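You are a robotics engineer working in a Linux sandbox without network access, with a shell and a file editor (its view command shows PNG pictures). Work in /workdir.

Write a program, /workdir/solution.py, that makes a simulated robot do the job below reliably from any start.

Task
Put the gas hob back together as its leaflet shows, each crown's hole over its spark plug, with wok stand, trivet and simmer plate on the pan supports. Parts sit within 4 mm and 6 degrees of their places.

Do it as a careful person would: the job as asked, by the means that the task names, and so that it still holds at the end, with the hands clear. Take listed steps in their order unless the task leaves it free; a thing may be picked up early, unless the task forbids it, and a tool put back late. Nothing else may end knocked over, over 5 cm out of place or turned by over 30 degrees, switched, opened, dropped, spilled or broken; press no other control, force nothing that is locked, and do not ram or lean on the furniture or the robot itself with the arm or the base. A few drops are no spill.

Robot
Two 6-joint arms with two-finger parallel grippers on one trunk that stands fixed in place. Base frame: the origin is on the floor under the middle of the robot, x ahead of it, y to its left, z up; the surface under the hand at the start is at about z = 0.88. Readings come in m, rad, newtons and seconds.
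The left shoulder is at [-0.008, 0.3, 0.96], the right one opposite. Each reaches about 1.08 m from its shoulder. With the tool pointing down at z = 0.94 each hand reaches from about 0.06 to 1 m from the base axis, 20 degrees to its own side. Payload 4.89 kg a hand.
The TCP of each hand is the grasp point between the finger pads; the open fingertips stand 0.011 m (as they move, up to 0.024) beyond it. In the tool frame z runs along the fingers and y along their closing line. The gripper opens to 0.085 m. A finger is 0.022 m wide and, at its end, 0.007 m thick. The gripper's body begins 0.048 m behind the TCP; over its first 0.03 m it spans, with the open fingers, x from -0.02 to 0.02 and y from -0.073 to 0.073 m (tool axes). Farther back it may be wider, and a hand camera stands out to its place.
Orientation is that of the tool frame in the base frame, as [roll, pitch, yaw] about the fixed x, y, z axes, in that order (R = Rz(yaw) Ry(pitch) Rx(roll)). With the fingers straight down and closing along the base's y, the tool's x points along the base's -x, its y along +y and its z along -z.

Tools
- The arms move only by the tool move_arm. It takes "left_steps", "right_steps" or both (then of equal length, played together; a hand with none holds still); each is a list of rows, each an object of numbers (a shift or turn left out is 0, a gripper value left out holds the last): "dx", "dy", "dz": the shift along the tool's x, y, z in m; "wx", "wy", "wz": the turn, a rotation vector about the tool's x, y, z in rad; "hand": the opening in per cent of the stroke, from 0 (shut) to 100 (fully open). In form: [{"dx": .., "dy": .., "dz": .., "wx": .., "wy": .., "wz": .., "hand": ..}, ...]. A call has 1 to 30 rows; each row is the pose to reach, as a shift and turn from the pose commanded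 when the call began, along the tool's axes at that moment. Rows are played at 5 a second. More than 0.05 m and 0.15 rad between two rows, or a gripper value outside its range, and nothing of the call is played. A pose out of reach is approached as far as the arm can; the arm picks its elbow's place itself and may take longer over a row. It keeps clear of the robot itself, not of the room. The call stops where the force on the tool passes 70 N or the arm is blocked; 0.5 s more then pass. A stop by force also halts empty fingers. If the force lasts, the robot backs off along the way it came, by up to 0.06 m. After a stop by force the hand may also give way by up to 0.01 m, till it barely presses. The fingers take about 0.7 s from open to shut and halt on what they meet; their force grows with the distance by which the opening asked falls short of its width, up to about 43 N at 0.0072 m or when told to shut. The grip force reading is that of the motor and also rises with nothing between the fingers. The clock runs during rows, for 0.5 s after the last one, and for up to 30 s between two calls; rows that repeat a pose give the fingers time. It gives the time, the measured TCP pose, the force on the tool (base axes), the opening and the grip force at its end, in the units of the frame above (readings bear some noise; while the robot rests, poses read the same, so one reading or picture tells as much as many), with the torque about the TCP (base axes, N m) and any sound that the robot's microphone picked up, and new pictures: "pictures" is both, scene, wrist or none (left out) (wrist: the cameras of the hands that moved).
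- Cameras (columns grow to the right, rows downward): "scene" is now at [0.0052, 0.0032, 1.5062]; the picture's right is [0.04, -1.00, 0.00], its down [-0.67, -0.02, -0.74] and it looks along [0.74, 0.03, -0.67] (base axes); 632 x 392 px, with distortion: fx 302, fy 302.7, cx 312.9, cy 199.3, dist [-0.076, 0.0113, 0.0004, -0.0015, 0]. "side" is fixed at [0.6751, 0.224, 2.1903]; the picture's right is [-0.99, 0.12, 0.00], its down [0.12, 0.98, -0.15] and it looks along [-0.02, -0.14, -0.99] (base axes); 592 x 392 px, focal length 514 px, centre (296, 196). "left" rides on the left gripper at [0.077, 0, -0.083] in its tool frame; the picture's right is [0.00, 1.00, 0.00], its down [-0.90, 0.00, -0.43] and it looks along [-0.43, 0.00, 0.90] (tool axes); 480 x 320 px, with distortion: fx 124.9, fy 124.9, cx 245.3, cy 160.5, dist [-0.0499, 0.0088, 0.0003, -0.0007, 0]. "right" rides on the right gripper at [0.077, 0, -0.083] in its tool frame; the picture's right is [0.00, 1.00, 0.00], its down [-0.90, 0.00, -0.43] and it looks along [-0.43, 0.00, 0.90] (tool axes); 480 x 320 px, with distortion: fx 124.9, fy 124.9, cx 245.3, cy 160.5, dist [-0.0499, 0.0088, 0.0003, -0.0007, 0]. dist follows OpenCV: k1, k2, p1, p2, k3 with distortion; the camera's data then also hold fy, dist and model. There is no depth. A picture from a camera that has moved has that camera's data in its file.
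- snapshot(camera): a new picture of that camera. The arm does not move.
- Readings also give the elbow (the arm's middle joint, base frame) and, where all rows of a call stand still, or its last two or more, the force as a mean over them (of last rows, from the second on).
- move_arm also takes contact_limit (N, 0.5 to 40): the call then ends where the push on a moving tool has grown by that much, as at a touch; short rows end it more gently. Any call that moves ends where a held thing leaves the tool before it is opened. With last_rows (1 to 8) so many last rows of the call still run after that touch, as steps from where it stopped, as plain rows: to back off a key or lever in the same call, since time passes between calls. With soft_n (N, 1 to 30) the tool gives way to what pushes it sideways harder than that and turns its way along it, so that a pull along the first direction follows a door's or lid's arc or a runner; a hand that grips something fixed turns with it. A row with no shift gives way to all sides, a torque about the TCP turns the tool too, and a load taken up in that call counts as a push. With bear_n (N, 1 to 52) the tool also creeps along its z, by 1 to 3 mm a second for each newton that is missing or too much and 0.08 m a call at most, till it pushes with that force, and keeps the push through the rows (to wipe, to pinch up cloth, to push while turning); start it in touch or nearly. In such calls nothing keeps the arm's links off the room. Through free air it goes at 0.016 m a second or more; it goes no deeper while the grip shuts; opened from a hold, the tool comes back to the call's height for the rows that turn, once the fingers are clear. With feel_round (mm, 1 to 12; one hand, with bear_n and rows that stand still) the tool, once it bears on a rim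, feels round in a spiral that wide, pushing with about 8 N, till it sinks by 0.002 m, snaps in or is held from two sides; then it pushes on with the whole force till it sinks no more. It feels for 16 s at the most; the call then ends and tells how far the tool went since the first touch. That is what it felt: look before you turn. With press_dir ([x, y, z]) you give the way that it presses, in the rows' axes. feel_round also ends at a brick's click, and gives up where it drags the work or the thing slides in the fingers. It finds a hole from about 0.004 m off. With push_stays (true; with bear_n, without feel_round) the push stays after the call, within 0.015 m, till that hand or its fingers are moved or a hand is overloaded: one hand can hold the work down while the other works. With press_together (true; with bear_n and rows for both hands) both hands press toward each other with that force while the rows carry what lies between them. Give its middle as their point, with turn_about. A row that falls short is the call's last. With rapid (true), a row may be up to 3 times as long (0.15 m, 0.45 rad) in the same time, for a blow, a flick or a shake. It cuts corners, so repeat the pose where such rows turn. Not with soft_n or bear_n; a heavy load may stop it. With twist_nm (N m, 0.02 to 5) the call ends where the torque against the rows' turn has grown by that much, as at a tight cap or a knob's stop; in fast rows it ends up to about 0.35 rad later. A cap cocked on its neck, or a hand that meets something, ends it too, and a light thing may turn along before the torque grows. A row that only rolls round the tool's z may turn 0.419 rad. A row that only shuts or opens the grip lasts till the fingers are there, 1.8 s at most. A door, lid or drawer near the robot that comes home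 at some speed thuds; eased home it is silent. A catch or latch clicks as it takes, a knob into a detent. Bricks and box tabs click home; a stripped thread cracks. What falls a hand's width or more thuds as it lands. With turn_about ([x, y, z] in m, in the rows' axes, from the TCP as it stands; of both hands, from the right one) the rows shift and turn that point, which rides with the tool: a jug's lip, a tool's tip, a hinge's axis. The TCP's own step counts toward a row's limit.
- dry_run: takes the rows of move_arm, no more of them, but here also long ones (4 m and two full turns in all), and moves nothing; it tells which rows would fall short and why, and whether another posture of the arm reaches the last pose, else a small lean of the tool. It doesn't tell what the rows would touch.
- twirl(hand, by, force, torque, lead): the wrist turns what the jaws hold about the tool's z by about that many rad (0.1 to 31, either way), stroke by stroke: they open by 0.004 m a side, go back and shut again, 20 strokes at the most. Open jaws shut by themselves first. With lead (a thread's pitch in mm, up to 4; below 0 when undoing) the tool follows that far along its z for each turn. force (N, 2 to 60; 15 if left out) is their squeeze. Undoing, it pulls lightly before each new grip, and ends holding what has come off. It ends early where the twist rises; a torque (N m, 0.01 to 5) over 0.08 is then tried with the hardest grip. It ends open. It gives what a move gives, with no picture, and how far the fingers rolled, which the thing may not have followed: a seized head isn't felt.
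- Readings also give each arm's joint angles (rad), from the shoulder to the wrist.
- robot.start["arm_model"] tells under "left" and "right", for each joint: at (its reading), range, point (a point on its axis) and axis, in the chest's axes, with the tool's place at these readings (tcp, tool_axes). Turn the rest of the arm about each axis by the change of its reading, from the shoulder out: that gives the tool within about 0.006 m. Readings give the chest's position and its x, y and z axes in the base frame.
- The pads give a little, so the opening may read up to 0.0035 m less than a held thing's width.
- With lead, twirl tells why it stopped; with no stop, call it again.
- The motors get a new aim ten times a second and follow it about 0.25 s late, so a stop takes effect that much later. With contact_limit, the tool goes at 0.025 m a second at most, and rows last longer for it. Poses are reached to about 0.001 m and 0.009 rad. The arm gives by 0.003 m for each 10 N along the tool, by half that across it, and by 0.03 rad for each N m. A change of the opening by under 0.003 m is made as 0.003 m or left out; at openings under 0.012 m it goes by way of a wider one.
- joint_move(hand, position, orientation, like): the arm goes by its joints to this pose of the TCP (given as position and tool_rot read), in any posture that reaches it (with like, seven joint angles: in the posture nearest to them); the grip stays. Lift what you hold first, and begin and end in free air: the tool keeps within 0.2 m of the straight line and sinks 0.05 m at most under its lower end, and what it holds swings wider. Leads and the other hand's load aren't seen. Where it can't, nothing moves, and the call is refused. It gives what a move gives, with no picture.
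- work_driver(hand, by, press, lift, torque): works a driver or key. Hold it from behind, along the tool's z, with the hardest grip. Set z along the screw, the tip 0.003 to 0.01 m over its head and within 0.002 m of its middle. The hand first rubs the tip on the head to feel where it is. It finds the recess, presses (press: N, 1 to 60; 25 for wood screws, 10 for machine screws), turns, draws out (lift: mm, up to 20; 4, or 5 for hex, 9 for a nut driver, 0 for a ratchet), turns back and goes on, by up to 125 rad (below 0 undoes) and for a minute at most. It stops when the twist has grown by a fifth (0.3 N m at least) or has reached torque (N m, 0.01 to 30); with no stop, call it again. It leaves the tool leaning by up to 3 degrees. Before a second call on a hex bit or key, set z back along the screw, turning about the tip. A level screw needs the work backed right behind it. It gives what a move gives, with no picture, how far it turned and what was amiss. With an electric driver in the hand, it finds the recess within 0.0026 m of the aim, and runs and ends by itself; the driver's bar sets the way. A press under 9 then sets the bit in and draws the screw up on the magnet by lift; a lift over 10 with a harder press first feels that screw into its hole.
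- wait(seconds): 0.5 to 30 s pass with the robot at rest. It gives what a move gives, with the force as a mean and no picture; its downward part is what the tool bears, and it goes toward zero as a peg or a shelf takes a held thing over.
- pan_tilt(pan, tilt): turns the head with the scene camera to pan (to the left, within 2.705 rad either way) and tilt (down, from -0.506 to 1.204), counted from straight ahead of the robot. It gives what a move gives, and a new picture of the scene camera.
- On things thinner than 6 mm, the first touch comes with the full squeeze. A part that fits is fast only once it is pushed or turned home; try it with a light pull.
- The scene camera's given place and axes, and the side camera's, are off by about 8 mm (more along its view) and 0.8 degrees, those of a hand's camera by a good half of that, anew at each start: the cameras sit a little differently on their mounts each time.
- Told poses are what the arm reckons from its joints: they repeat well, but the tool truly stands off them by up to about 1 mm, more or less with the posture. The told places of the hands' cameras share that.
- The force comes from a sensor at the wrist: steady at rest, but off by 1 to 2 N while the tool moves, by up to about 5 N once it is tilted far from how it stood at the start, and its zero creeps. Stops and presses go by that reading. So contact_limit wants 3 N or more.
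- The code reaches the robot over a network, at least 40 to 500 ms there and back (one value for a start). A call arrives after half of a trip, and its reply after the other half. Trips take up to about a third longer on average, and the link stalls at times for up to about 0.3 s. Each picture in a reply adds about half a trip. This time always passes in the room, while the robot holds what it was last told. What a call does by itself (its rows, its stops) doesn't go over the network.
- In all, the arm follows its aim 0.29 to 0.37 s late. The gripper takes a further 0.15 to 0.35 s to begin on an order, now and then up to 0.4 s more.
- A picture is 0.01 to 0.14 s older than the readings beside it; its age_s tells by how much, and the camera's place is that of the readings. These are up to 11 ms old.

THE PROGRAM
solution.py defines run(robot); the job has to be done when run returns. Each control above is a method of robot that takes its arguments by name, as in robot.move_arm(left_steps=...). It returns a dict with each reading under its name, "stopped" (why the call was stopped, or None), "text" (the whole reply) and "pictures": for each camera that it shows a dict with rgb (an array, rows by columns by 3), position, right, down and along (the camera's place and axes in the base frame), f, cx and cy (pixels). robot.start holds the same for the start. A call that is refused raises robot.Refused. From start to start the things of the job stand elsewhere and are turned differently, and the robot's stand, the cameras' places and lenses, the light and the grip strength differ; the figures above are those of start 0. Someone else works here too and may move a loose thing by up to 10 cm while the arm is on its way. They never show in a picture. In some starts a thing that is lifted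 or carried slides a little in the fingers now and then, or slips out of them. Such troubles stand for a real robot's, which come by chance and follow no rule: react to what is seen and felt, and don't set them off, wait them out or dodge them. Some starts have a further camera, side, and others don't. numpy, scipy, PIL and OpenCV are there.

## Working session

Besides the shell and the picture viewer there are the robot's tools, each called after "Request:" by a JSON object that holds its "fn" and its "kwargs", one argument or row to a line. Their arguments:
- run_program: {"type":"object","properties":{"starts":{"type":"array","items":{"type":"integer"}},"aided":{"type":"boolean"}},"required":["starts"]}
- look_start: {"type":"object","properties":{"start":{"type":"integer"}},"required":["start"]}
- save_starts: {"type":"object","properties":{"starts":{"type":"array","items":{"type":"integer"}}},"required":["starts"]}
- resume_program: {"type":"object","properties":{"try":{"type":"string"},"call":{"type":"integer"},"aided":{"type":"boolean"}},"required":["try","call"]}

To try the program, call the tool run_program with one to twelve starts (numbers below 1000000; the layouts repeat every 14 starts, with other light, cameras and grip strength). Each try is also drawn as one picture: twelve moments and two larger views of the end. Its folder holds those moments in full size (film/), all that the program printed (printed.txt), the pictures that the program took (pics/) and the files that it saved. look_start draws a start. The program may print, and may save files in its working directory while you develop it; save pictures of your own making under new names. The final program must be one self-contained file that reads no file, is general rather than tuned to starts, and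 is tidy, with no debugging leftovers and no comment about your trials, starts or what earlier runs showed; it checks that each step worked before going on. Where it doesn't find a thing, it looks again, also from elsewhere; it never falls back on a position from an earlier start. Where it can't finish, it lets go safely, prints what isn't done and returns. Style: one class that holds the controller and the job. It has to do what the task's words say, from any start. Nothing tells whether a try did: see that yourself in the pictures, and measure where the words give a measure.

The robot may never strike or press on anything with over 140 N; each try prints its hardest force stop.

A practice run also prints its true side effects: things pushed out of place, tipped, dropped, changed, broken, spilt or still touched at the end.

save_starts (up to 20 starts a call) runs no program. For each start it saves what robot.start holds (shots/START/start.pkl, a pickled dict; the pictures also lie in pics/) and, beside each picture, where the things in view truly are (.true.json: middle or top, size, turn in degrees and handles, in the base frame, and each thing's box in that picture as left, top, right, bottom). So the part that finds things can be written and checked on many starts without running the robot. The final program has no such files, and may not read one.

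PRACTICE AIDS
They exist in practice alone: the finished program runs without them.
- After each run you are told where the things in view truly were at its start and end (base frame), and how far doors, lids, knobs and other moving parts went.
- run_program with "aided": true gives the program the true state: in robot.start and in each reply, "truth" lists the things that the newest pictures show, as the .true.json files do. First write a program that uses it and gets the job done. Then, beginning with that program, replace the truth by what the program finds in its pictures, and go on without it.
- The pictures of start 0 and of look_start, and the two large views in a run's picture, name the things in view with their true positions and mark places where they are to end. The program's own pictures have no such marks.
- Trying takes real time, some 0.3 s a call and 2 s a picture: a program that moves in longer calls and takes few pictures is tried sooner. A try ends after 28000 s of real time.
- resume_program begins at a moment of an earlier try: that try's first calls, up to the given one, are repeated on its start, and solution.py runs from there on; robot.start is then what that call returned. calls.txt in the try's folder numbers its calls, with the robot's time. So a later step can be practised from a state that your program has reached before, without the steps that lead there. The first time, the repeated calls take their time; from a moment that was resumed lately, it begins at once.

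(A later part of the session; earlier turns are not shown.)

```bash
cd /workdir && cat judge.py rep2.py && python judge.py 46
```

```text
"judge.py RUN: errors at the end from the last truth in a dev log + troubles"
import sys,glob,re,pickle,numpy as np
sys.path.insert(0,'/workdir')
for d in sorted(glob.glob(f'/workdir/runs/{int(sys.argv[1]):03d}_start*')):
    L=open(d+'/log.txt').read().splitlines()
    T=[re.sub(r'; the commanded.*|(?<=\d)\.\d','',l.replace('## TROUBLE ','').replace(' | ',' '))[:110] for l in L if 'TROUBLE' in l]
    print('==',d.split('start')[-1],L[-1].split()[0],open(d+'/printed.txt').read().strip()[-160:].replace('\n',' '))
    for t in T[:int(sys.argv[2]) if len(sys.argv)>2 else 6]: print('   ',t)
"compact log: rep2.py RUN START [t0 t1] [all]"
import sys,re
L=open(f'/workdir/runs/{int(sys.argv[1]):03d}_start{sys.argv[2]}/log.txt').read().splitlines()
a,b=(int(sys.argv[3]),int(sys.argv[4])) if len(sys.argv)>4 else (0,1e9); last=None
for l in L:
    if not a<=int(l.split()[0])<=b or '## real' in l: continue
    if 'all' in sys.argv or '##' in l and '## take' not in l and '## cal' not in l:
        l=re.sub(r'(\d)\.\d(?=[ )])',r'\1',l.replace('## ','')) if 'all' not in sys.argv else l.replace('## ','')
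        l=re.sub(r'; the commanded pose.*?one| \((right|left) hand\)','',l); print(l[:170])
== 126 1156 The hob is back together.
== 127 1276 The hob is back together.
    685 the large cap is not at the edge of the glass (7 363 2) y-90 t0
== 128 1353 The hob is back together.
    768 the large cap is not at the edge of the glass (-9 365 2) y-91 t0
    1329 the simmer plate does not sit right (114 -154 54) y-89 t1
== 129 1202 The hob is back together.
    562 something is in the way of the fingers (78 328 2) y-90 t0
    640 something is in the way of the fingers (78 328 2) y-90 t0
== 130 1195 The hob is back together.
== 132 1342 The hob is back together.
    530 stopped in row 2 (right hand): the held thing left the tool
    767 the large cap is not at the edge of the glass (0 350 2) y-89 t0
== 134 1176 The hob is back together.
    464 the wok ring has been moved (-168 433 3) y-91 t0
    641 the large cap is not at the edge of the glass (8 361 2) y-89 t0
== 135 1138 The hob is back together.
== 136 1333 The hob is back together.
    695 the small cap is not in the fingers (86 365 2) y-91 t0
== 137 1150 The hob is back together.
    1129 the wok stand does not sit right (-75 169 67) y-90 t0
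== 138 145 'medium cap', 'small cap', 'wok cap', 'small crown', 'large crown', 'wok crown', 'trivet', 'simmer plate', 'wok stand', 'left pan support', 'right pan support']
== 139 1549 The hob is back together.
    1122 the simmer plate is not in the fingers (91 272 38) y9 t25
    1241 the wok stand does not go down (-74 171 67) y-91 t0
    1298 the simmer plate is not in the fingers (126 -149 60) y-87 t1
    1413 the wok stand is not in the fingers (-343 630 21) y-98 t0
```

```bash
cd /workdir && cat src/a_head.py src/a_parts.py src/b_motion.py
```

```text
"""Puts the gas hob back together: crowns, caps, pan supports, then the accessories.

Places are given in the hob's frame: the origin is on the counter under the middle of the
glass, x points to the back, y to the left and z up. Lengths are in m, angles in rad.
"""
from contextlib import suppress
from itertools import islice, product
from types import SimpleNamespace as Record

import cv2
import numpy as np
from scipy.interpolate import interp1d
from scipy.ndimage import distance_transform_edt, gaussian_filter1d, map_coordinates, maximum_filter
from scipy.optimize import least_squares
from scipy.signal import fftconvolve
from scipy.sparse import diags
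from scipy.sparse.csgraph import dijkstra
from scipy.spatial.transform import Rotation, Slerp

DEG = np.pi / 180
UP = np.array([0., 0., 1.])
HANDS = ('right', 'left')

# The robot.
COUNTER = .88
STROKE = .085
CAMERA_AT = np.array([.077, 0, -.083])
CAMERA_AXES = Rotation.from_matrix([[0, -.9027, -.4303], [1, 0, 0], [0, -.4303, .9027]]).as_matrix()
NECK = np.array([0, 0, 1.36])
PARK = {'right': (.35, -.6, 1.12), 'left': (.35, .62, 1.3)}

# The hob.
GLASS = np.array([.232, .288, .005])
CALIBRATION = ((.03, -.02, .17, -150, 0), (.08, .0, .26, -90, 0), (.0, -.06, .17, -45, 15),
               (.0, -.04, .17, 0, 0), (.15, -.15, .3, 0, -20), (.03, -.08, .24, 45, 15),
               (.07, -.04, .17, 90, 0), (.1, -.03, .22, 135, -10))
SURVEY = ((-.13, .42), (-.33, .42), (-.33, .65), (-.1, .68), (.13, .62), (.15, .42))
MAP_LOW, MAP_HIGH, MAP_PITCH = np.array([-.7, -.45]), np.array([.65, 1.1]), .003
TALL = .3


def rot(vector):
    return cv2.Rodrigues(np.array(vector, float))[0]


def rotvec(matrix):
    return Rotation.from_matrix(matrix).as_rotvec()


def spin(angle):
    return rot([0, 0, angle])


def toward(angle):
    """Level unit vectors at the given angles."""
    return np.stack([np.cos(angle), np.sin(angle), np.zeros_like(angle)], -1)


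def wrap(angle, period=2 * np.pi):
    return (angle + period / 2) % period - period / 2


def at(point, z):
    return np.array([point[0], point[1], z])


def apart(a, b):
    """The level distance between two points."""
    return np.linalg.norm((np.asarray(a) - b)[..., :2], axis=-1)


def grounded(point):
    """The point of the glass or the counter that lies under a point."""
    return at(point, GLASS[2] * (abs(point[:2]) < GLASS[:2]).all())


def down(heading, lean=0.):
    """Tool axes with the fingers down, leaning toward the heading that the camera faces."""
    return spin(heading) @ rot([0, -lean, 0]) @ np.diag([-1., 1., -1.])


def rolled(angle):
    """Tool axes with the camera at the back and the fingers swung from straight down to the right."""
    return rot([-angle, 0, 0]) @ down(0)


def tip_length(width):
    """How far the fingertips stand beyond the TCP at this opening."""
    return np.sqrt(.0571 ** 2 - (width / 2 - .005) ** 2) - .0325


def hand_boxes(width):
    """Low and high corners of the hand's left half in tool axes: pad, link, knuckle, body."""
    half, tip = width / 2, tip_length(width)
    return np.array([[(-.011, half, tip - .038), (.011, half + .007, tip)],
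                     [(-.014, half - .002, tip - .062), (.014, half + .024, tip - .036)],
                     [(-.02, .7 * half, -.1), (.02, .058 + .35 * half, tip - .06)],
                     [(-.035, 0, -.24), (.035, .04, -.062)]])


def shape(radius, height, outline, tones, rings, bars=(), fold=0, sure=.2, handle=0):
    """How a part looks from above, from sizes in mm and angles in degrees.

    outline: the height and the radii of the circles by which it is spotted from afar.
    tones: bands as (inner radius, outer radius, darkest, lightest), the counter's tone being 1.
    rings: round edges as (radius, height, sign); the sign is 1 where it gets lighter outward.
    bars: radial marks that tell its turn, as (angle, from, to, height, half width, sign).
    fold: in how many turns it is the same, 0 if it is round. sure: the least match that counts.
    handle: how far out the middle of its handle lies, if it has one.
    """
    edges = []
    for r, z, sign in rings:
        edges += [(u * r + z * UP, u, sign, False)
                  for u in toward(np.linspace(0, 2 * np.pi, int(12 + 1.2 * r), endpoint=False))]
    for angle, inner, outer, z, half, sign in bars:
        u, across = toward(np.array([angle, angle + 90]) * DEG)
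        edges += [(u * r + z * UP + side * half * across, side * across, -sign, True)
                  for r in np.linspace(inner, outer, 10) for side in (1, -1)]
    points, outward, signs, marks = map(np.array, zip(*edges))
    return dict(radius=radius / 1e3, height=height / 1e3, outline=np.array(outline) / 1e3, tones=tones,
                pairs=np.stack([points - .9 * outward, points + .9 * outward]) / 1e3, signs=signs,
                marks=marks, fold=fold, sure=sure, handle=handle / 1e3)


def cap_shape(radius, z=1.5, sign=1):
    return shape(radius, 5, (z + .5, radius - .7), [(0, radius - 4, 0, .2)], [(radius - .25, z, sign)], sure=.38)


def crown_marks(angle, inner, outer, z, half, rib_inner, rib_half):
    """The boxed hole for the spark plug, and the two ribs at a third of a turn from it."""
    return [(angle, inner, outer, z, .8, 1), (-angle, inner, outer, z, .8, 1), (0, outer - 7, outer, z, half, -1),
            (120, rib_inner, rib_inner + 6.5, z, rib_half, 1), (-120, rib_inner, rib_inner + 6.5, z, rib_half, 1)]


DIAGONALS = (45, 135, 225, 315)
SHAPES = {
    'wok ring': shape(65, 6, (2, 64, 33.3), [(0, 28, .75, 2), (38, 60, 0, .2)],
                      [(64.7, 1.5, 1), (32.8, 3, -1)], sure=.38),
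    'large cap': cap_shape(49.5),
    'medium cap': cap_shape(37),
    'small cap': cap_shape(26.5),
    'wok cap': cap_shape(23.2),
    'small crown': shape(23.5, 20, (14, 23.2), [(0, 4, 0, .36), (7, 19, .3, .6)],
                         [(4.5, 17.5, 1), (14, 16, -1), (18, 19.5, 1), (23.5, 16, 0)],
                         crown_marks(15, 11, 21, 19, 3.5, 13, 1.4), 1),
    'medium crown': shape(32.5, 18, (14, 32), [(0, 4, 0, .36), (8, 28, .3, .6)],
                          [(5.5, 15.5, 1), (24.5, 15, -1), (27, 17.5, 1), (32, 14.5, 0)],
                          crown_marks(12, 17, 30, 17.2, 4.5, 22, 1.6), 1),
    'large crown': shape(44.5, 17.4, (14, 44), [(0, 4, 0, .36), (10, 40, .3, .6)],
                         [(7.5, 16, 1), (36.5, 13, -1), (39, 17.5, 1), (44.5, 13.5, 0)],
                         crown_marks(8, 28, 42, 17.2, 4.2, 34, 1.8), 1),
    'wok crown': shape(62, 22, (14, 61.5), [(0, 57, .35, .65)],
                       [(4.5, 17, 1), (16.5, 22, 1), (40.5, 20, 1), (56.5, 22, 1), (61.5, 18.5, 0)],
                       [(a, 28, 38, 16, 9.3, -1) for a in (80, 200, 320)], 3),
    'trivet': shape(50.5, 16, (14, 50), [(0, 12, .6, 2), (44, 49, 0, .45)], [(50, 14, 0)],
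                    [(a, 14, 40, 15, 2.6, 0) for a in DIAGONALS], 4, .28),
    'simmer plate': shape(70, 12, (11, 69.3), [(0, 55, .7, 1.05), (55, 66, .7, 1.05)],
                          [(r + side, 12, side) for r in (20, 35, 50) for side in (-1, 1)] + [(69.3, 11, 0)],
                          [(0, 62, 112, 19, 8.3, 0)], 1, .09, 87),
    'wok stand': shape(76.5, 42, (22, 68.5, 76.7), [(0, 40, .7, 2), (60, 68, .45, .9), (82, 90, .7, 2)],
                       [(68.5, 23.5, 1), (76.7, 22, 0)],
                       [(a, *prong, 2.5, 0) for a in DIAGONALS for prong in ((70, 78, 40), (60, 68, 29))], 4, .17),
}
SEATED_SHAPES = {'wok ring': shape(65, 6, (), (), [(35, 3, -1)], sure=.13),
                 'wok cap': shape(23.2, 5, (), (), [(23, 1.5, 1)], sure=.16)}
# Against the black glass, the black parts may show lighter as well as darker.
DIM_SHAPES = {'wok ring': shape(65, 6, (4, 64.5, 34.5), (), [(64.7, 3.5, 0), (34.5, 4.5, 0)]),
              **{name: cap_shape(1e3 * SHAPES[name]['radius'], 3.5, 0) for name in SHAPES if 'cap' in name}}


def hold(width, opening, tip, squeeze=0, release=None, radius=0, bearings=range(0, 360, 10),
         leans=(0, 8, -8, 15, -15, 22, -22), inset=4, wedge=0):
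    """How a part is gripped, from sizes in mm and angles in degrees.

    The fingers close along a radius, on the point at that radius and one of the bearings, with
    their low corner at the height tip and that point inset from the corner. A part too wide for
    them is wedged between the open fingers by pushing that much deeper, and squeezed out again.
    """
    corners = []
    for bearing, side, lean in product(bearings, (90, -90) if radius else (90,), leans):
        R = down((bearing + side) * DEG, lean * DEG)
        corner = np.array([11 * np.sign(lean), 0, 1e3 * tip_length(width / 1e3)])
        middle = corner - [inset * np.sign(lean), 0, 0]
        corners.append((3e-5 * abs(lean), at(radius * toward(bearing * DEG) - R @ middle, tip - R[2] @ corner) / 1e3, R))
    return Record(width=width / 1e3, opening=opening / 1e3, squeeze=squeeze / 1e3, tip=tip / 1e3,
                  release=(release or opening) / 1e3, wedge=wedge / 1e3, poses=corners)


def duty(burner, seat, hold, angle=0, slack=2, after=None, covers=None):
    """Where a part belongs: over which point, at what height (mm) and turn (degrees).

    slack: how much higher it may come to rest. after: what has to be in place first. covers: its crown.
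    """
    return dict(goal=at(burner, seat / 1e3), goal_angle=angle * DEG, hold=hold, slack=slack / 1e3,
                after=after, covers=covers)


WOK, MEDIUM, LARGE, SMALL = np.array([(-.0751, .1633), (.1258, .1505), (.1236, -.162), (-.077, -.1625)])
# What stands on the glass, as middle, radius and top: dishes, cups, thermocouples, spark plugs and knobs.
FIXTURES = [(WOK, .085, .013), (MEDIUM, .056, .009), (LARGE, .066, .009), (SMALL, .056, .009),
            (WOK, .048, .016), (MEDIUM, .02, .016), (LARGE, .024, .016), (SMALL, .016, .016),
            (MEDIUM + (.025, -.028), .006, .026), (LARGE + (.034, -.033), .006, .026),
            (SMALL + (.021, -.018), .006, .026), (WOK + (-.012, .029), .004, .026),
            (MEDIUM + (.023, -.012), .004, .026), (LARGE + (.035, -.013), .004, .026),
            (SMALL + (.017, -.005), .004, .026)] + [((-.2, -.06 * k), .02, .025) for k in range(4)]
SIDES = [side + shift for side in (0, 90, 180, 270) for shift in (-8, 0, 8)]
CROWNS = {
    'small crown': duty(SMALL, 7, hold(47.7, 57, 9), -15.6),
    'medium crown': duty(MEDIUM, 11, hold(64.8, 74, 8), -28),
    'large crown': duty(LARGE, 11, hold(85, 85, 14, release=78, leans=(10, -10, 16, -16), inset=13, wedge=23), -21),
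    'wok crown': duty(WOK, 13, hold(40, 52, 16, leans=(0, 8, -8)), -87),
}
CAPS = {
    'small cap': duty(SMALL, 26, hold(53.1, 60, .5, 49), slack=1.2, covers='small crown'),
    'medium cap': duty(MEDIUM, 28, hold(74.1, 81, .5, 70), slack=1.2, covers='medium crown'),
    'wok ring': duty(WOK, 33, hold(32.4, 42, .5, 24, 38, radius=49.5, leans=(0,)), slack=1.2,
                     covers='wok crown'),
    'wok cap': duty(WOK, 33, hold(46.5, 53.5, .5, 42.5, 50, leans=(0,)), slack=1.2,
                    covers='wok crown', after='wok ring'),
}
LARGE_CAP = {'large cap': duty(LARGE, 28, hold(4.5, 28, 0, bearings=()), covers='large crown')}
ACCESSORIES = {
    'simmer plate': duty(LARGE, 45, hold(55, 66, 12.8, radius=87, bearings=(0,), leans=(0,)), 136),
    'trivet': duty(SMALL, 45, hold(8.7, 24, 7, radius=46, bearings=SIDES, leans=(0, 10, -10))),
    'wok stand': duty(WOK + (.0017, .0058), 46, hold(9.6, 28, 8, radius=71.5, bearings=SIDES, leans=(0, 10, -10)), -1),
}
DUTIES = {**CROWNS, **CAPS, **LARGE_CAP, **ACCESSORIES}

# The pan supports: half their length and width between the bars' middles, and where they belong.
# handles: where the top bar is free to be gripped. crosses: where its raised fingers point. pinches: two
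# bars that cross, each as a point for the fingertips and the hand's heading, the second by the centre of mass.
FRAME = np.array([.1975, .134])
CROSSBAR = .017
SUPPORTS = {
    'left pan support': dict(goal=np.array([.0245, .1205, 0]), goal_angle=-DEG, handles=(0, -.015, -.03, -.045, -.07),
                             crosses=(WOK + (.0017, .0058), MEDIUM + (0, .003)), bears=('wok stand',),
                             pinches=(((.048, .035, .039), 0), ((CROSSBAR, .005, .009), -90))),
    'right pan support': dict(goal=np.array([.024, -.1623, 0]), goal_angle=0., handles=(.024,),
                              crosses=(SMALL, LARGE), bears=('trivet', 'simmer plate'),
                              pinches=(((CROSSBAR, .075, .009), -90), ((-.004, 0, .038), 0))),
}

class HobJob:
    """The controller and the job. A step that fails raises RuntimeError and is tried again."""

    def __init__(self, robot):
        self.robot = robot
        self.reply = robot.start
        self.troubles = (RuntimeError, robot.Refused)
        chest, axes = np.array(self.reply['chest position']), np.array(self.reply['chest axes']).T
        self.arms = {}
        for hand in HANDS:
            model, used = robot.start['arm_model'][hand], [0, 1, 3, 4, 5, 6]
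            self.arms[hand] = Record(
                home=np.array(model['at'])[used], limits=np.array(model['range'])[used],
                points=np.array(model['point'])[used] @ axes.T + chest,
                axes=np.array(model['axis'])[used] @ axes.T,
                tcp=axes @ model['tcp'] + chest, tool=axes @ np.array(model['tool_axes']).T,
                origin=COUNTER * UP, yaw=0., mount=np.zeros(6), calibrated=False, parked=False,
                aim=None, behind=None, beyond=[])
        self.table = self.grid(MAP_LOW, MAP_HIGH, MAP_PITCH, 0)
        self.worktop = (abs(self.table[..., 0] + .06) < .38) & (abs(self.table[..., 1] - .53) < .22)
        self.heights = np.zeros(self.worktop.shape)
        self.parts = {name: Record(name=name, place=None, angle=0., tilt=np.eye(3), done=False, astray=False,
                                   shaken=False, stops=0, failures=0, tried=[], **SHAPES[name], **DUTIES[name])
                      for name in SHAPES}
        self.supports = [Record(name=name, place=None, angle=0., done=False, failures=0, **SUPPORTS[name])
                         for name in SUPPORTS]
        self.hand, self.held, self.way = 'right', None, None
        self.surveyed = []

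    # ------------------------------------------------------------------ kinematics

    def to_base(self, hand, p, R):
        arm = self.arms[hand]
        return arm.origin + spin(arm.yaw) @ p, spin(arm.yaw) @ R

    def to_hob(self, hand, p, R):
        arm = self.arms[hand]
        return (np.asarray(p) - arm.origin) @ spin(arm.yaw), spin(-arm.yaw) @ R

    def base_pose(self, hand):
        return (np.array(self.reply[hand + '_position'], float),
                Rotation.from_euler('xyz', self.reply[hand + '_tool_rot']).as_matrix())

    def pose(self, hand):
        return self.to_hob(hand, *self.base_pose(hand))

    def width(self, hand):
        return self.reply[hand + '_grip_width']

    def wrench(self, hand):
        """The force and the torque on the tool."""
        return np.array([self.reply[hand + '_ft_force'], self.reply[hand + '_ft_torque']]) @ spin(self.arms[hand].yaw)

    def joints(self, hand):
        return np.array(self.reply[hand + '_joint angles'])[[0, 1, 3, 4, 5, 6]]

    def chain(self, hand, q):
        """The tool's pose and the joints' points and axes at these angles, in the base frame."""
        arm = self.arms[hand]
        t, R, points, axes = np.zeros(3), np.eye(3), [], []
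        for point, axis, turn in zip(arm.points, arm.axes, q - arm.home):
            points.append(R @ point + t)
            axes.append(R @ axis)
            step = rot(axis * turn)
            t, R = t + R @ (point - step @ point), R @ step
        return R @ arm.tcp + t, R @ arm.tool, np.array(points), np.array(axes)

    def solve(self, hand, p, R, margin=0.):
        """Joint angles for a pose in the arm's usual posture, or None if it is out of reach."""
        arm = self.arms[hand]
        p, R = self.to_base(hand, p, R)
        q = arm.home.copy()
        low, high = arm.limits.T.copy()
        low[[2, 4]], high[0] = (.15 + margin, .15), 1.13 - margin / 2
        misses = [np.inf] * 4
        for _ in range(40):
            t, tool, points, axes = self.chain(hand, q)
            error = np.r_[p - t, .3 * np.cross(tool[:, 2], R[:, 2])]
            misses.append(np.linalg.norm(error))
            if misses[-1] > .9 * misses[-5]:
                break
            if misses[-1] < 5e-4:
                roll = np.arctan2(np.cross(tool[:, 0], R[:, 0]) @ axes[5], tool[:, 0] @ R[:, 0])
                q[5] = wrap(q[5] + roll)
                cramped = (apart(points[5], points[0]) < .23
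                           or q[0] > 0 and np.linalg.norm(points[2] - NECK) < .273 + margin / 20)
                return None if cramped or abs(q[5]) > high[5] - .03 - margin / 2 else q
            swing = axes[:5] - np.outer(axes[:5] @ tool[:, 2], tool[:, 2])
            J = np.hstack([np.cross(axes[:5], t - points[:5]), .3 * swing])
            step = np.linalg.solve(J @ J.T + 1e-4 * np.eye(5), J @ error)
            q[:5] = np.clip(q[:5] + step / max(1, abs(step).max() / .5), low[:5], high[:5])
        return None

    # ------------------------------------------------------------------ motion

    def play(self, hand, poses, width=None, pressing=False, **options):
        """Runs the tool through the poses and tells why it stopped early, if it did.

        Rows count from the measured pose, or while pressing from the pose last aimed at.
        """
        arm = self.arms[hand]
        arm.parked = False
        p0, R0 = arm.aim if pressing else self.pose(hand)
        rows = []
        for p, R in poses:
            numbers = np.r_[(p - p0) @ R0, rotvec(R0.T @ R)].tolist()
            rows.append(dict(zip(('dx', 'dy', 'dz', 'wx', 'wy', 'wz'), numbers)))
            if width is not None:
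                rows[-1]['hand'] = float(np.clip(100 * width / STROKE, 0, 100))
        self.reply = self.robot.move_arm(**{hand + '_steps': rows}, **options)
        arm.aim = self.pose(hand) if self.reply['stopped'] else poses[-1]
        row = np.argmin([np.linalg.norm(p - arm.aim[0]) for p, _ in poses])
        arm.behind = poses[max(row - 2, 0) if self.reply['stopped'] else row // 2]
        return self.reply['stopped']

    def swing(self, hand, p, R0, R):
        """The tool's axes as a function of the share of a turn, the way round that the wrist allows."""
        if np.allclose(R0, R, atol=.03):
            return Slerp([0, 1], Rotation.from_matrix([R0, R]))
        q0, q1 = self.joints(hand), self.solve(hand, p, R)
        if q1 is None:
            raise RuntimeError(f'a pose is out of reach of the {hand} arm')
        if abs(q1 - q0).max() < 1:
            return Slerp([0, 1], Rotation.from_matrix([R0, R]))
        shares = np.linspace(0, 1, 13)
        turns = [self.to_hob(hand, *self.chain(hand, q0 + s * (q1 - q0))[:2])[1] for s in shares[1:-1]]
        return Slerp(shares, Rotation.from_matrix([R0, *turns, R]))

    def follow(self, hand, points, turns, width=None, step=.04, turn=.13, pressing=False, **options):
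        """Follows a finely sampled path and tells whether a touch that was asked for ended it."""
        effort = np.maximum(np.linalg.norm(np.diff(points, axis=0), axis=1) / step,
                            (turns[:-1].inv() * turns[1:]).magnitude() / turn)
        clock = np.r_[0, np.cumsum(effort + 1e-9)]
        ticks = np.linspace(0, clock[-1], int(clock[-1]) + 2)[1:]
        poses = list(zip(interp1d(clock, points, axis=0)(ticks), Slerp(clock, turns)(ticks).as_matrix()))
        poses += [poses[-1]] * (2 if 'pictures' in options else 1)
        count = 1 + (len(poses) - 1) // (9 if self.held and self.held.hold.wedge else 30)
        for k, piece in enumerate(np.array_split(np.arange(len(poses)), count)):
            settings = {key: options[key] for key in options if key != 'pictures' or k == count - 1}
            stopped = self.play(hand, [poses[i] for i in piece], width, pressing or k > 0, **settings)
            if self.held and not self.holds(hand, self.held):
                raise RuntimeError(f'the {self.held.name} is not in the fingers')
            if stopped and 'contact_limit' in options and 'changed by' in stopped:
                return True
            if stopped:
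                raise RuntimeError(stopped)
        if not pressing and np.linalg.norm(self.pose(hand)[0] - points[-1]) > .015:
            self.arms[hand].beyond.append(poses[-1])
            raise RuntimeError(f'the {hand} arm fell short')
        return False

    def move(self, hand, p, R=None, width=None, pressing=False, **options):
        """Moves in a straight line."""
        p0, R0 = self.arms[hand].aim if pressing else self.pose(hand)
        shares = np.linspace(0, 1, 25)
        turns = self.swing(hand, p, R0, R0 if R is None else R)(shares)
        return self.follow(hand, p0 + np.outer(shares, p - p0), turns, width, pressing=pressing, **options)

    def touch(self, hand, p, limit=4, step=.002):
        """Moves slowly toward p and tells whether something was met on the way."""
        return self.move(hand, p, step=step, contact_limit=limit)

    def descend(self, hand, p, step=.004):
        """Goes down to p with care; what stops the fingers on the way is entered in the height map."""
        if all(self.touch(hand, p, step=step) and self.pose(hand)[0][2] > p[2] + .002 for _ in range(2)):
            self.note_obstacle(hand)

    def rise(self, hand, z, step=.04):
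        p, R = self.pose(hand)
        if p[2] < z:
            self.move(hand, at(p, z), R, step=step)

    def grip(self, hand, width):
        """Drives the fingers to an opening and gives the opening that they reach."""
        self.play(hand, [self.arms[hand].aim] * 4, width, pressing=True)
        return self.width(hand)
```

```bash
cd /workdir && cat src/c_camera.py src/d_room.py
```

```text
    # ------------------------------------------------------------------ cameras

    def view(self, name):
        """The named camera's picture in the last reply, with what is needed to measure in it."""
        picture = self.reply['pictures'][name]
        rgb = np.asarray(picture['rgb'], np.float32)
        view = Record(
            rgb=rgb, gray=rgb.mean(2), tone=(rgb / (.9 * np.percentile(rgb, 90, axis=(0, 1)))).min(2).astype(np.float32),
            hand=name if name in HANDS else None,
            focal=np.array([picture['f'], picture.get('fy', picture['f'])]),
            centre=np.array([picture['cx'], picture['cy']]) - .5,
            lens=np.array(picture.get('dist', np.zeros(5)), float), free=np.ones(rgb.shape[:2], np.float32))
        view.dim = np.sqrt(cv2.GaussianBlur(view.gray, (0, 0), .6) / 255)
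        if view.hand:
            view.pose = self.base_pose(name)
            view.free = self.past_the_hand(view, self.width(name))
        else:
            axes = np.column_stack([picture[key] for key in ('right', 'down', 'along')])
            view.pose = np.array(picture['position'], float), Rotation.from_matrix(axes).as_matrix()
        return view

    def past_the_hand(self, view, width):
        """1 for the pixels of a hand camera that do not show the hand itself, else 0."""
        rows, columns = view.gray.shape
        pixels = np.dstack(np.meshgrid(np.arange(1.5, columns, 4), np.arange(1.5, rows, 4)))
        flat = cv2.undistortPoints(((pixels - view.centre) / view.focal).reshape(-1, 1, 2), np.eye(3), view.lens)
        rays = np.c_[flat[:, 0], np.ones(len(flat))] @ CAMERA_AXES.T
        rays[:, 1] = abs(rays[:, 1]) + 1e-9
        free = np.ones(len(rays), bool)
        for low, high in hand_boxes(width):
            a, b = (low - .004 - CAMERA_AT) / rays, (high + .004 - CAMERA_AT) / rays
            enter, leave = np.minimum(a, b).max(1), np.maximum(a, b).min(1)
            free &= (enter > leave) | (leave < 0)
        free = cv2.resize(free.reshape(pixels.shape[:2]).astype(np.float32), (columns, rows))
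        return (free > .99).astype(np.float32)

    def look(self, hand, p, R, width=None):
        self.move(hand, p, R, width, pictures='wrist')
        return self.view(hand)

    def camera(self, view):
        """Where the camera of a view was, and its axes."""
        p, R = self.to_hob(view.hand or 'right', *view.pose)
        if view.hand:
            mount = self.arms[view.hand].mount
            p, R = p + R @ (CAMERA_AT + mount[:3]), R @ CAMERA_AXES @ rot(mount[3:])
        return p, R

    def project(self, view, points):
        p, R = self.camera(view)
        seen = (points - p) @ R
        depth = np.maximum(seen[..., 2], 1e-3)
        x, y = seen[..., 0] / depth, seen[..., 1] / depth
        r, (k1, k2, p1, p2, k3) = x * x + y * y, view.lens
        gain = 1 + r * (k1 + r * (k2 + r * k3))
        pixels = np.stack([x * gain + 2 * p1 * x * y + p2 * (r + 2 * x * x),
                           y * gain + 2 * p2 * x * y + p1 * (r + 2 * y * y)], -1) * view.focal + view.centre
        pixels[r > 6] = -99
        return pixels

    def sample(self, view, points, image=None):
        """What a view shows at a table of points; NaN where it does not show them."""
        pixels = self.project(view, points).astype(np.float32)
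        values = cv2.remap(view.gray if image is None else image, pixels, None, cv2.INTER_LINEAR)
        values[cv2.remap(view.free, pixels, None, cv2.INTER_LINEAR) < .99] = np.nan
        return values

    @staticmethod
    def grid(low, high, pitch, z):
        x, y = np.meshgrid(*(np.arange(a, b + pitch / 2, pitch) for a, b in zip(low, high)), indexing='ij')
        return np.dstack([x, y, np.full_like(x, z)])

    @staticmethod
    def blend(layers, share=.5):
        """The quantile over the layers of those that hold a value at a place."""
        ranked = np.sort(layers, axis=0)
        count = np.isfinite(ranked).sum(0)
        rank = np.round(share * np.maximum(count - 1, 0)).astype(int)
        return np.take_along_axis(ranked, rank[None], 0)[0]

    def edges(self, view, points, outward, reach):
        """The strongest dark-to-light edge within reach (pixels) of each point of an outline.

        Gives its pixel, the outward direction in the picture, and whether there is one.
        """
        pixels = self.project(view, points)
        along = self.project(view, points + 1e-3 * np.cross(UP, outward)) - pixels
        across = along[:, ::-1] * [-1, 1] / (np.linalg.norm(along, axis=1)[:, None] + 1e-9)
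        across *= np.sign((across * (self.project(view, points + 1e-3 * outward) - pixels)).sum(1))[:, None]
        shifts = np.arange(-reach - 2, reach + 2.1, .25)
        line = (pixels[:, None] + across[:, None] * shifts[:, None]).transpose(2, 0, 1)[::-1]
        slope = 4 * gaussian_filter1d(map_coordinates(view.gray, line, order=1), 2.5, order=1)
        peak, row = slope[:, 8:-8].argmax(1) + 8, np.arange(len(points))
        a, b, c = slope[row, peak - 1], slope[row, peak], slope[row, peak + 1]
        found = (b >= np.maximum(a, c)) & (b > 10) & (map_coordinates(view.free, line, order=1).min(1) > .99)
        shift = shifts[peak] + .125 * (a - c) / np.minimum(a - 2 * b + c, -1e-6)
        return pixels + across * shift[:, None], across, found

    # ------------------------------------------------------------------ the hob's frame

    def spot_hob(self, views):
        """Sets both arms' frames roughly, from the dark rectangle of the glass."""
        for arm in self.arms.values():
            arm.origin, arm.yaw = COUNTER * UP, 0.
        table = self.grid((-1.3, -1.3), (1.3, 1.3), .01, GLASS[2])
        light = self.blend([self.sample(v, table) / np.percentile(v.gray, 85) for v in views])
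        dark = np.nan_to_num(np.clip((.35 - light) / .15, -1, 1))
        stamp, best = self.grid((-.42, -.42), (.42, .42), .01, 0), (-np.inf,)
        for yaw in np.arange(-90, 90, 1.5) * DEG:
            outside = (abs(stamp @ spin(yaw)) - GLASS)[..., :2].max(2)
            inner, border = outside < 0, abs(outside - .02) < .02
            rim = abs(outside + .02) < .02
            kernel = (inner / inner.sum() + rim / rim.sum()) / 2 - border / border.sum()
            score = cv2.filter2D(dark.astype(np.float32), -1, kernel)
            best = max(best, (score.max(), yaw, tuple(table.reshape(-1, 3)[score.argmax()])))
        score, yaw, middle = best
        if toward(yaw) @ middle < 0:
            yaw += np.pi
        for arm in self.arms.values():
            arm.origin, arm.yaw = at(middle, COUNTER), yaw
        return score > 1

    def find_hob(self):
        views = [self.view(name) for name in ('scene', *HANDS)]
        for pan in (-.5, 0, -1, .5, None):
            if self.spot_hob(views):
                return
            if pan is not None:
                self.reply = self.robot.pan_tilt(pan=pan, tilt=.7)
                views.append(self.view('scene'))
        raise RuntimeError('the hob is not in sight')

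    def fit_glass(self, hand, views):
        """Fits the camera's mount and the arm's frame to the glass's edges; gives the misfit."""
        arm = self.arms[hand]
        run = np.linspace(-.96, .96, 50)[:, None]
        outward = np.repeat(toward(np.arange(4) * np.pi / 2), 50, 0)
        outline = (outward + np.tile(run, (4, 1)) * np.cross(UP, outward)) * GLASS

        def settle(x):
            arm.mount, arm.origin, arm.yaw = x[:6], at(x[6:8], arm.origin[2]), x[8]

        def silhouette(view):
            behind = ((outline - self.camera(view)[0]) * outward).sum(1) > 0
            return outline + np.outer(behind, GLASS[2] * UP)

        def misfit(x):
            settle(x)
            parts = [((self.project(view, points) - pixels) * across).sum(1) - x[9]
                     for view, points, pixels, across in marks]
            return np.concatenate(parts + [x[:6] * 30])

        x = np.r_[arm.mount, arm.origin[:2], arm.yaw, 0]
        for reach in (16, 8, 3, 2):
            marks = []
            for view in views:
                points = silhouette(view)
                pixels, across, found = self.edges(view, points, outward, reach)
                marks.append((view, points[found], pixels[found], across[found]))
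            fit = least_squares(misfit, x, loss='cauchy', f_scale=reach / 6, x_scale='jac')
            x = fit.x
            settle(x)
        return np.median(abs(fit.fun)) if len(fit.fun) > 40 * len(views) else np.inf

    def calibrate(self, hand):
        """Feels the height of the glass and looks at its front left corner from all sides."""
        arm = self.arms[hand]
        corner = GLASS * [-1, 1, 0]
        spot = corner + [.04, -.04, 0]
        self.move(hand, at(spot, .2), down(0), STROKE)
        self.move(hand, at(spot, .045), down(0), 0)
        if not self.touch(hand, at(spot, .015)):
            raise RuntimeError('the glass is not where it was seen')
        arm.origin = arm.origin + UP * (self.pose(hand)[0][2] - tip_length(0) - GLASS[2])
        self.rise(hand, .1)
        views = []
        for x, y, z, heading, lean in CALIBRATION:
            R = down(heading * DEG, lean * DEG)
            p = corner + [x, y, z] - R @ CAMERA_AT
            if self.solve(hand, p, R, .1) is not None:
                views.append(self.look(hand, p, R, STROKE))
        if self.fit_glass(hand, views) > .4:
            raise RuntimeError('the edges of the glass are not clear')
        arm.calibrated = True
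        return views

    # ------------------------------------------------------------------ obstacles and routes

    def bare(self, view):
        """1 for the pixels that look like the empty counter: light, pale and smooth."""
        counter = np.nanpercentile(self.sample(view, self.table[::4, ::4], view.rgb)[self.worktop[::4, ::4]], 65, axis=0)
        tone = cv2.GaussianBlur(view.rgb / counter.astype(np.float32), (0, 0), 1)
        light = tone.mean(2)
        plain = (light > .55) & (np.ptp(tone, axis=2) < .15 * light) & (np.hypot(*np.gradient(light)) < .04)
        return cv2.erode(plain.astype(np.float32), np.ones((3, 3)))

    def footprint(self, part, margin=0.):
        area = apart(self.table, part.place) < part.radius + margin
        if part.handle:
            area |= apart(self.table, part.place + part.handle * toward(part.angle)) < .028 + margin
        return area

    def map_obstacles(self, views):
        """Carves a height map: space is free where the counter or a known part is seen through it."""
        x, y = self.table[..., 0], self.table[..., 1]
        aisle = (x < -.44) & (y < .76) | (x < -.22) & (y < .36) | (x < GLASS[0] + .012) & (y < GLASS[1] + .012)
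        known = aisle.copy()
        for part in self.parts.values():
            if part.place is not None:
                known |= self.footprint(part, .012 + part.height / 2)
        floors = [(known | (self.sample(v, self.table, self.bare(v)) > .5)).astype(np.float32) for v in views]
        levels = np.r_[np.arange(0, .05, .005), np.arange(.05, .161, .01)]
        self.heights = np.zeros_like(x)
        for z, above in zip(levels, np.r_[levels[1:], TALL]):
            through = 0
            for view, floor in zip(views, floors):
                eye = self.camera(view)[0]
                gain, (row, column) = eye[2] / max(eye[2] - z, .02), (eye[:2] - MAP_LOW) / MAP_PITCH
                warp = np.array([[gain, 0, column * (1 - gain)], [0, gain, row * (1 - gain)]])
                through = through + cv2.warpAffine(floor, warp, floor.shape[::-1], flags=cv2.WARP_INVERSE_MAP)
            self.heights[(through < 1.5) & (self.heights >= z - .011)] = above
        disc = cv2.getStructuringElement(cv2.MORPH_ELLIPSE, (9, 9))
        bulk = cv2.morphologyEx(self.heights, cv2.MORPH_OPEN, disc)
        tall = cv2.dilate(bulk, disc)
        self.heights = np.where(tall > .11, tall, np.minimum(self.heights, np.clip(bulk, .03, .06)))
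        self.heights[aisle] = 0
        self.heights[(x > .34) | (y < -GLASS[1] - .04) & (x > -GLASS[0])] = TALL

    def relief(self, *without):
        """The height map with the hob, the supports and the other parts on it; the bare counter lies at -1."""
        heights = np.where(self.heights > 0, self.heights, -1)
        areas = [((abs(self.table) < GLASS).all(2), GLASS[2])]
        areas += [(apart(self.table, at(middle, 0)) < radius, top) for middle, radius, top in FIXTURES]
        areas += [(self.footprint(part), part.place[2] + part.height)
                  for part in self.parts.values() if part.place is not None and part.name not in without]
        for support in self.supports:
            if support.place is not None:
                x, y, _ = (self.table - support.place).transpose(2, 0, 1)
                edge = np.maximum(abs(x) - FRAME[0], abs(y) - FRAME[1])
                frame = (edge < .005) & ((edge > -.005) | (abs(x - CROSSBAR) < .005))
                areas.append((frame, .019) if support.done and not self.held else (edge < .02, .051))
                for cross in support.crosses:
                    off = abs(self.table[..., :2] - cross)
                    areas.append(((edge < .005) & (off.min(2) < .004) & (off.max(2) > .03), .051))
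        for area, top in areas:
            heights[area] = np.maximum(heights[area], top)
        return heights

    def note_obstacle(self, hand):
        """Enters in the height map that something stands under the fingertips, and ends the step."""
        (p, R), width = self.pose(hand), self.width(hand)
        for side in (1, -1):
            tip = p + R @ [0, side * (width / 2 + .004), tip_length(width)]
            near = apart(self.table, tip) < .005
            self.heights[near] = np.maximum(self.heights[near], tip[2])
        raise RuntimeError('something is in the way of the fingers')

    @staticmethod
    def cloud(width, count):
        """Points of the hand in tool axes, blurred the more the farther they are from the fingertips."""
        random = np.random.default_rng(0)
        camera = [(.03, 0, -.11), (.1, .025, -.065)]
        clouds = []
        for (low, high), blur in zip([*hand_boxes(width), camera], (.002, .005, .01, .01, .01)):
            points = random.uniform(low, high, (count, 3)) + random.normal(0, blur, (count, 3)) * [1, 1, 0]
            points[:, 2] = high[2] - (high[2] - points[:, 2]) ** 2 / (high[2] - low[2])
            clouds += [points, points * [-1 if high[0] == -low[0] else 1, -1, 1]]
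        return np.vstack(clouds)

    @staticmethod
    def depth(heights, points):
        """How far the points lie under the height map."""
        cell = np.clip(np.round((points[..., :2] - MAP_LOW) / MAP_PITCH).astype(int), 0, np.array(heights.shape) - 1)
        return heights[cell[..., 0], cell[..., 1]] - points[..., 2]

    def crowding(self, heights, points):
        """The share of the points that lie under the height map."""
        return np.clip(self.depth(heights, points) / .002, 0, 1).mean()

    def lane(self, part, start, end):
        """The way for a part that leads over the fewest things and keeps over the counter, in case it falls."""
        heights, table = self.relief(part.name)[::3, ::3], self.table[::3, ::3]
        x, y = table[..., 0], table[..., 1]
        void = (x < -.17) & (y < .03) | (x < -GLASS[0] - .02) & (y < GLASS[1] + .06) | (x < -.44)
        flat, toll = (heights > 0) & (y > GLASS[1]), 1
        for things, margin, price in ((flat, .005, 3), (heights > .014, .02, 6), (heights > .05, .06, 20), (void, .01, 30)):
            room = distance_transform_edt(~things) * 3 * MAP_PITCH - part.radius
            toll = toll + price * np.clip((margin - room) / (part.radius + margin), 0, 1)
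        steps = [(i, j) for i, j in product(range(-2, 3), repeat=2) if np.gcd(i, j) == 1]
        offsets = [i * toll.shape[1] + j for i, j in steps]
        toll[:, [0, 1, -2, -1]] = 1e3
        graph = diags(toll.ravel()) @ diags(np.hypot(*np.transpose(steps)), offsets, (toll.size,) * 2)
        table = table.reshape(-1, 3)
        cell, last = (apart(table, p).argmin() for p in (start, end))
        onward, points = dijkstra(graph, indices=last, return_predecessors=True)[1], [start]
        while cell != last:
            cell = onward[cell]
            points.append(at(table[cell], start[2]))
        points = np.array(points + [end])
        run = np.r_[0, np.cumsum(apart(points[1:], points[:-1]) + 1e-9)]
        points = interp1d(run, points, axis=0)(np.linspace(0, run[-1], 61))
        return np.vstack([start, gaussian_filter1d(points, 2, axis=0, mode='nearest')[1:-1], end])

    def routes(self, hand, p, R, width, load, low):
        """Ways to a pose as (points, turns), the best first: over what is low, by a margin, and round what is not."""
        (p0, R0), shares = self.pose(hand), np.linspace(0, 1, 61)
        swing, margin, slope = self.swing(hand, p, R0, R), .025, .6
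        heights, cloud = self.relief(), np.vstack([self.cloud(self.width(hand), 15), self.cloud(width, 15)])
        vias = [(p0 + p) / 2, *self.grid((-.3, -.05), (.1, .55), .15, 0).reshape(-1, 3)]
        ways = [(interp1d([0, .5, 1], [p0, via, p], axis=0)(shares), np.zeros(3), .5) for via in vias]
        floors = [np.linspace(p0[2], p[2], 61), max(p0[2], p[2]), np.maximum(p0[2] - shares / 2, p[2] - shares[::-1] / 2)]
        if load is not None:
            heights, cloud, middle = self.relief(self.held.name), np.vstack([cloud, load]), load.mean(0)
            ways.append((self.lane(self.held, p0 + R0 @ middle, p + R @ middle), middle, 0))
            floors, margin, slope = floors[2:], .01, .4
        elif low == TALL:
            floors = floors[:2]
        ground = maximum_filter(np.clip(heights, 0, low) * (heights < TALL), 2 * int(margin / MAP_PITCH) + 1) + margin
        routes = []
        for early, late in ((0, 1), (0, .5), (.5, 1), (.3, .7)):
            turns = swing(np.clip((shares - early) / (late - early), 0, 1))
            turned = cloud @ turns.as_matrix().transpose(0, 2, 1)
            for (way, offset, extra), floor in product(ways, floors):
                points = (way - turns.apply(offset)) * [1, 1, 0]
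                lowest = self.depth(ground, points[:, None] + turned).max(1)
                points[:, 2] = np.maximum((lowest - slope * apart(points[:, None], points)).max(1), floor)
                cost = np.linalg.norm(np.diff([p0, *points, p], axis=0), axis=1).sum() - .01 * (late - early) + extra
                routes.append((cost + 300 * self.crowding(heights, points[:, None] + turned), points, turns))
        return [route[1:] for route in sorted(routes, key=lambda route: route[0])]

    def passable(self, hand, points, turns):
        """Whether the arm reaches all of a path without its wrist running into the stop."""
        roll = self.joints(hand)[5]
        for point, R in zip(points[5::5], turns[5::5].as_matrix()):
            q = self.solve(hand, point, R)
            if q is None or abs(q[5] - roll) > np.pi:
                return False
            roll = q[5]
        return True

    def travel(self, hand, p, R, width=None, load=None, **options):
        """Goes to a pose by the best way.

        load: points of the part that it holds, in the tool's axes. It is carried low and slowly, as it may fall.
        """
        opening = self.width(hand) if width is None else width
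        routes = (route for low in (TALL, .06) for route in self.routes(hand, p, R, opening, load, low))
        points, turns = next((route for route in routes if self.passable(hand, *route)), (None, None))
        if points is None:
            raise RuntimeError(f'no way leads the {hand} arm there')
        step = .04 if load is None else .015
        if points[0, 2] > self.pose(hand)[0][2] + .012:
            self.rise(hand, points[0, 2], step)
        points, turns = np.vstack([self.pose(hand)[0], points, p]), turns[np.r_[0, :61, 60]]
        if points[-2, 2] > p[2] + .012:
            self.follow(hand, points[:-1], turns[:-1], width, step)
            points, turns = points[-2:], turns[-2:]
        self.follow(hand, points, turns, width, step, **options)

    def park(self, hand):
        if not self.arms[hand].parked:
            self.travel(hand, *self.to_hob(hand, PARK[hand], down(0)))
            self.arms[hand].parked = True

    def reach(self, hand, p, R):
        """Joint angles for a pose that the arm can take with ease, coming from above; else None."""
        if any(apart(p, spot) < .02 and np.trace(R.T @ axes) > 2.8 for spot, axes in self.arms[hand].beyond):
            return None
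        q = self.solve(hand, p, R, .1)
        return q if q is not None and (p[2] > .12 or self.solve(hand, at(p, .12), R, .1) is not None) else None

    def freest(self, hand, poses, width, without=()):
        """The cost and the index of the reachable pose that keeps the hand clearest of things."""
        heights, cloud = self.relief(*without), self.cloud(width, 300)
        roll, best = self.joints(hand)[5], (np.inf, None)
        costs = [self.crowding(heights, p + cloud @ R.T) for p, R in poses]
        for k in np.argsort(costs):
            q = self.reach(hand, *poses[k]) if costs[k] < best[0] else None
            if q is not None:
                best = min(best, (costs[k] + 2e-4 * abs(q[5] - roll), k))
        return best

    def hover(self, hand, poses, width, without=(), above=.02):
        """Goes to a point above the freest of the poses, and gives that pose."""
        k = self.freest(hand, poses, width, without)[1]
        if k is None:
            raise RuntimeError(f'a pose is out of reach of the {hand} arm')
        p, R = poses[k]
        self.travel(hand, p + above * UP, R, width)
        return p, R

    def look_down(self, hand, eye, leans=(0, 15), headings=np.arange(-180, 180, 15)):
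        """Takes a picture with the hand's camera at the eye; None if the arm cannot get it there."""
        for lean in leans:
            poses = [(eye - R @ CAMERA_AT, R) for R in (down(a * DEG, lean * DEG) for a in headings)]
            cost, k = self.freest(hand, poses, STROKE)
            if cost < .003:
                self.travel(hand, *poses[k], STROKE, pictures='wrist')
                return self.view(hand)
        return None

    def use(self, hand):
        """Gets the other arm out of the way, and this one calibrated."""
        for other in HANDS:
            if other != hand:
                self.park(other)
        self.hand = hand
        if not self.arms[hand].calibrated:
            self.travel(hand, np.array([-.25, .3, .25]), down(0))
            self.surveyed += self.calibrate(hand)
```

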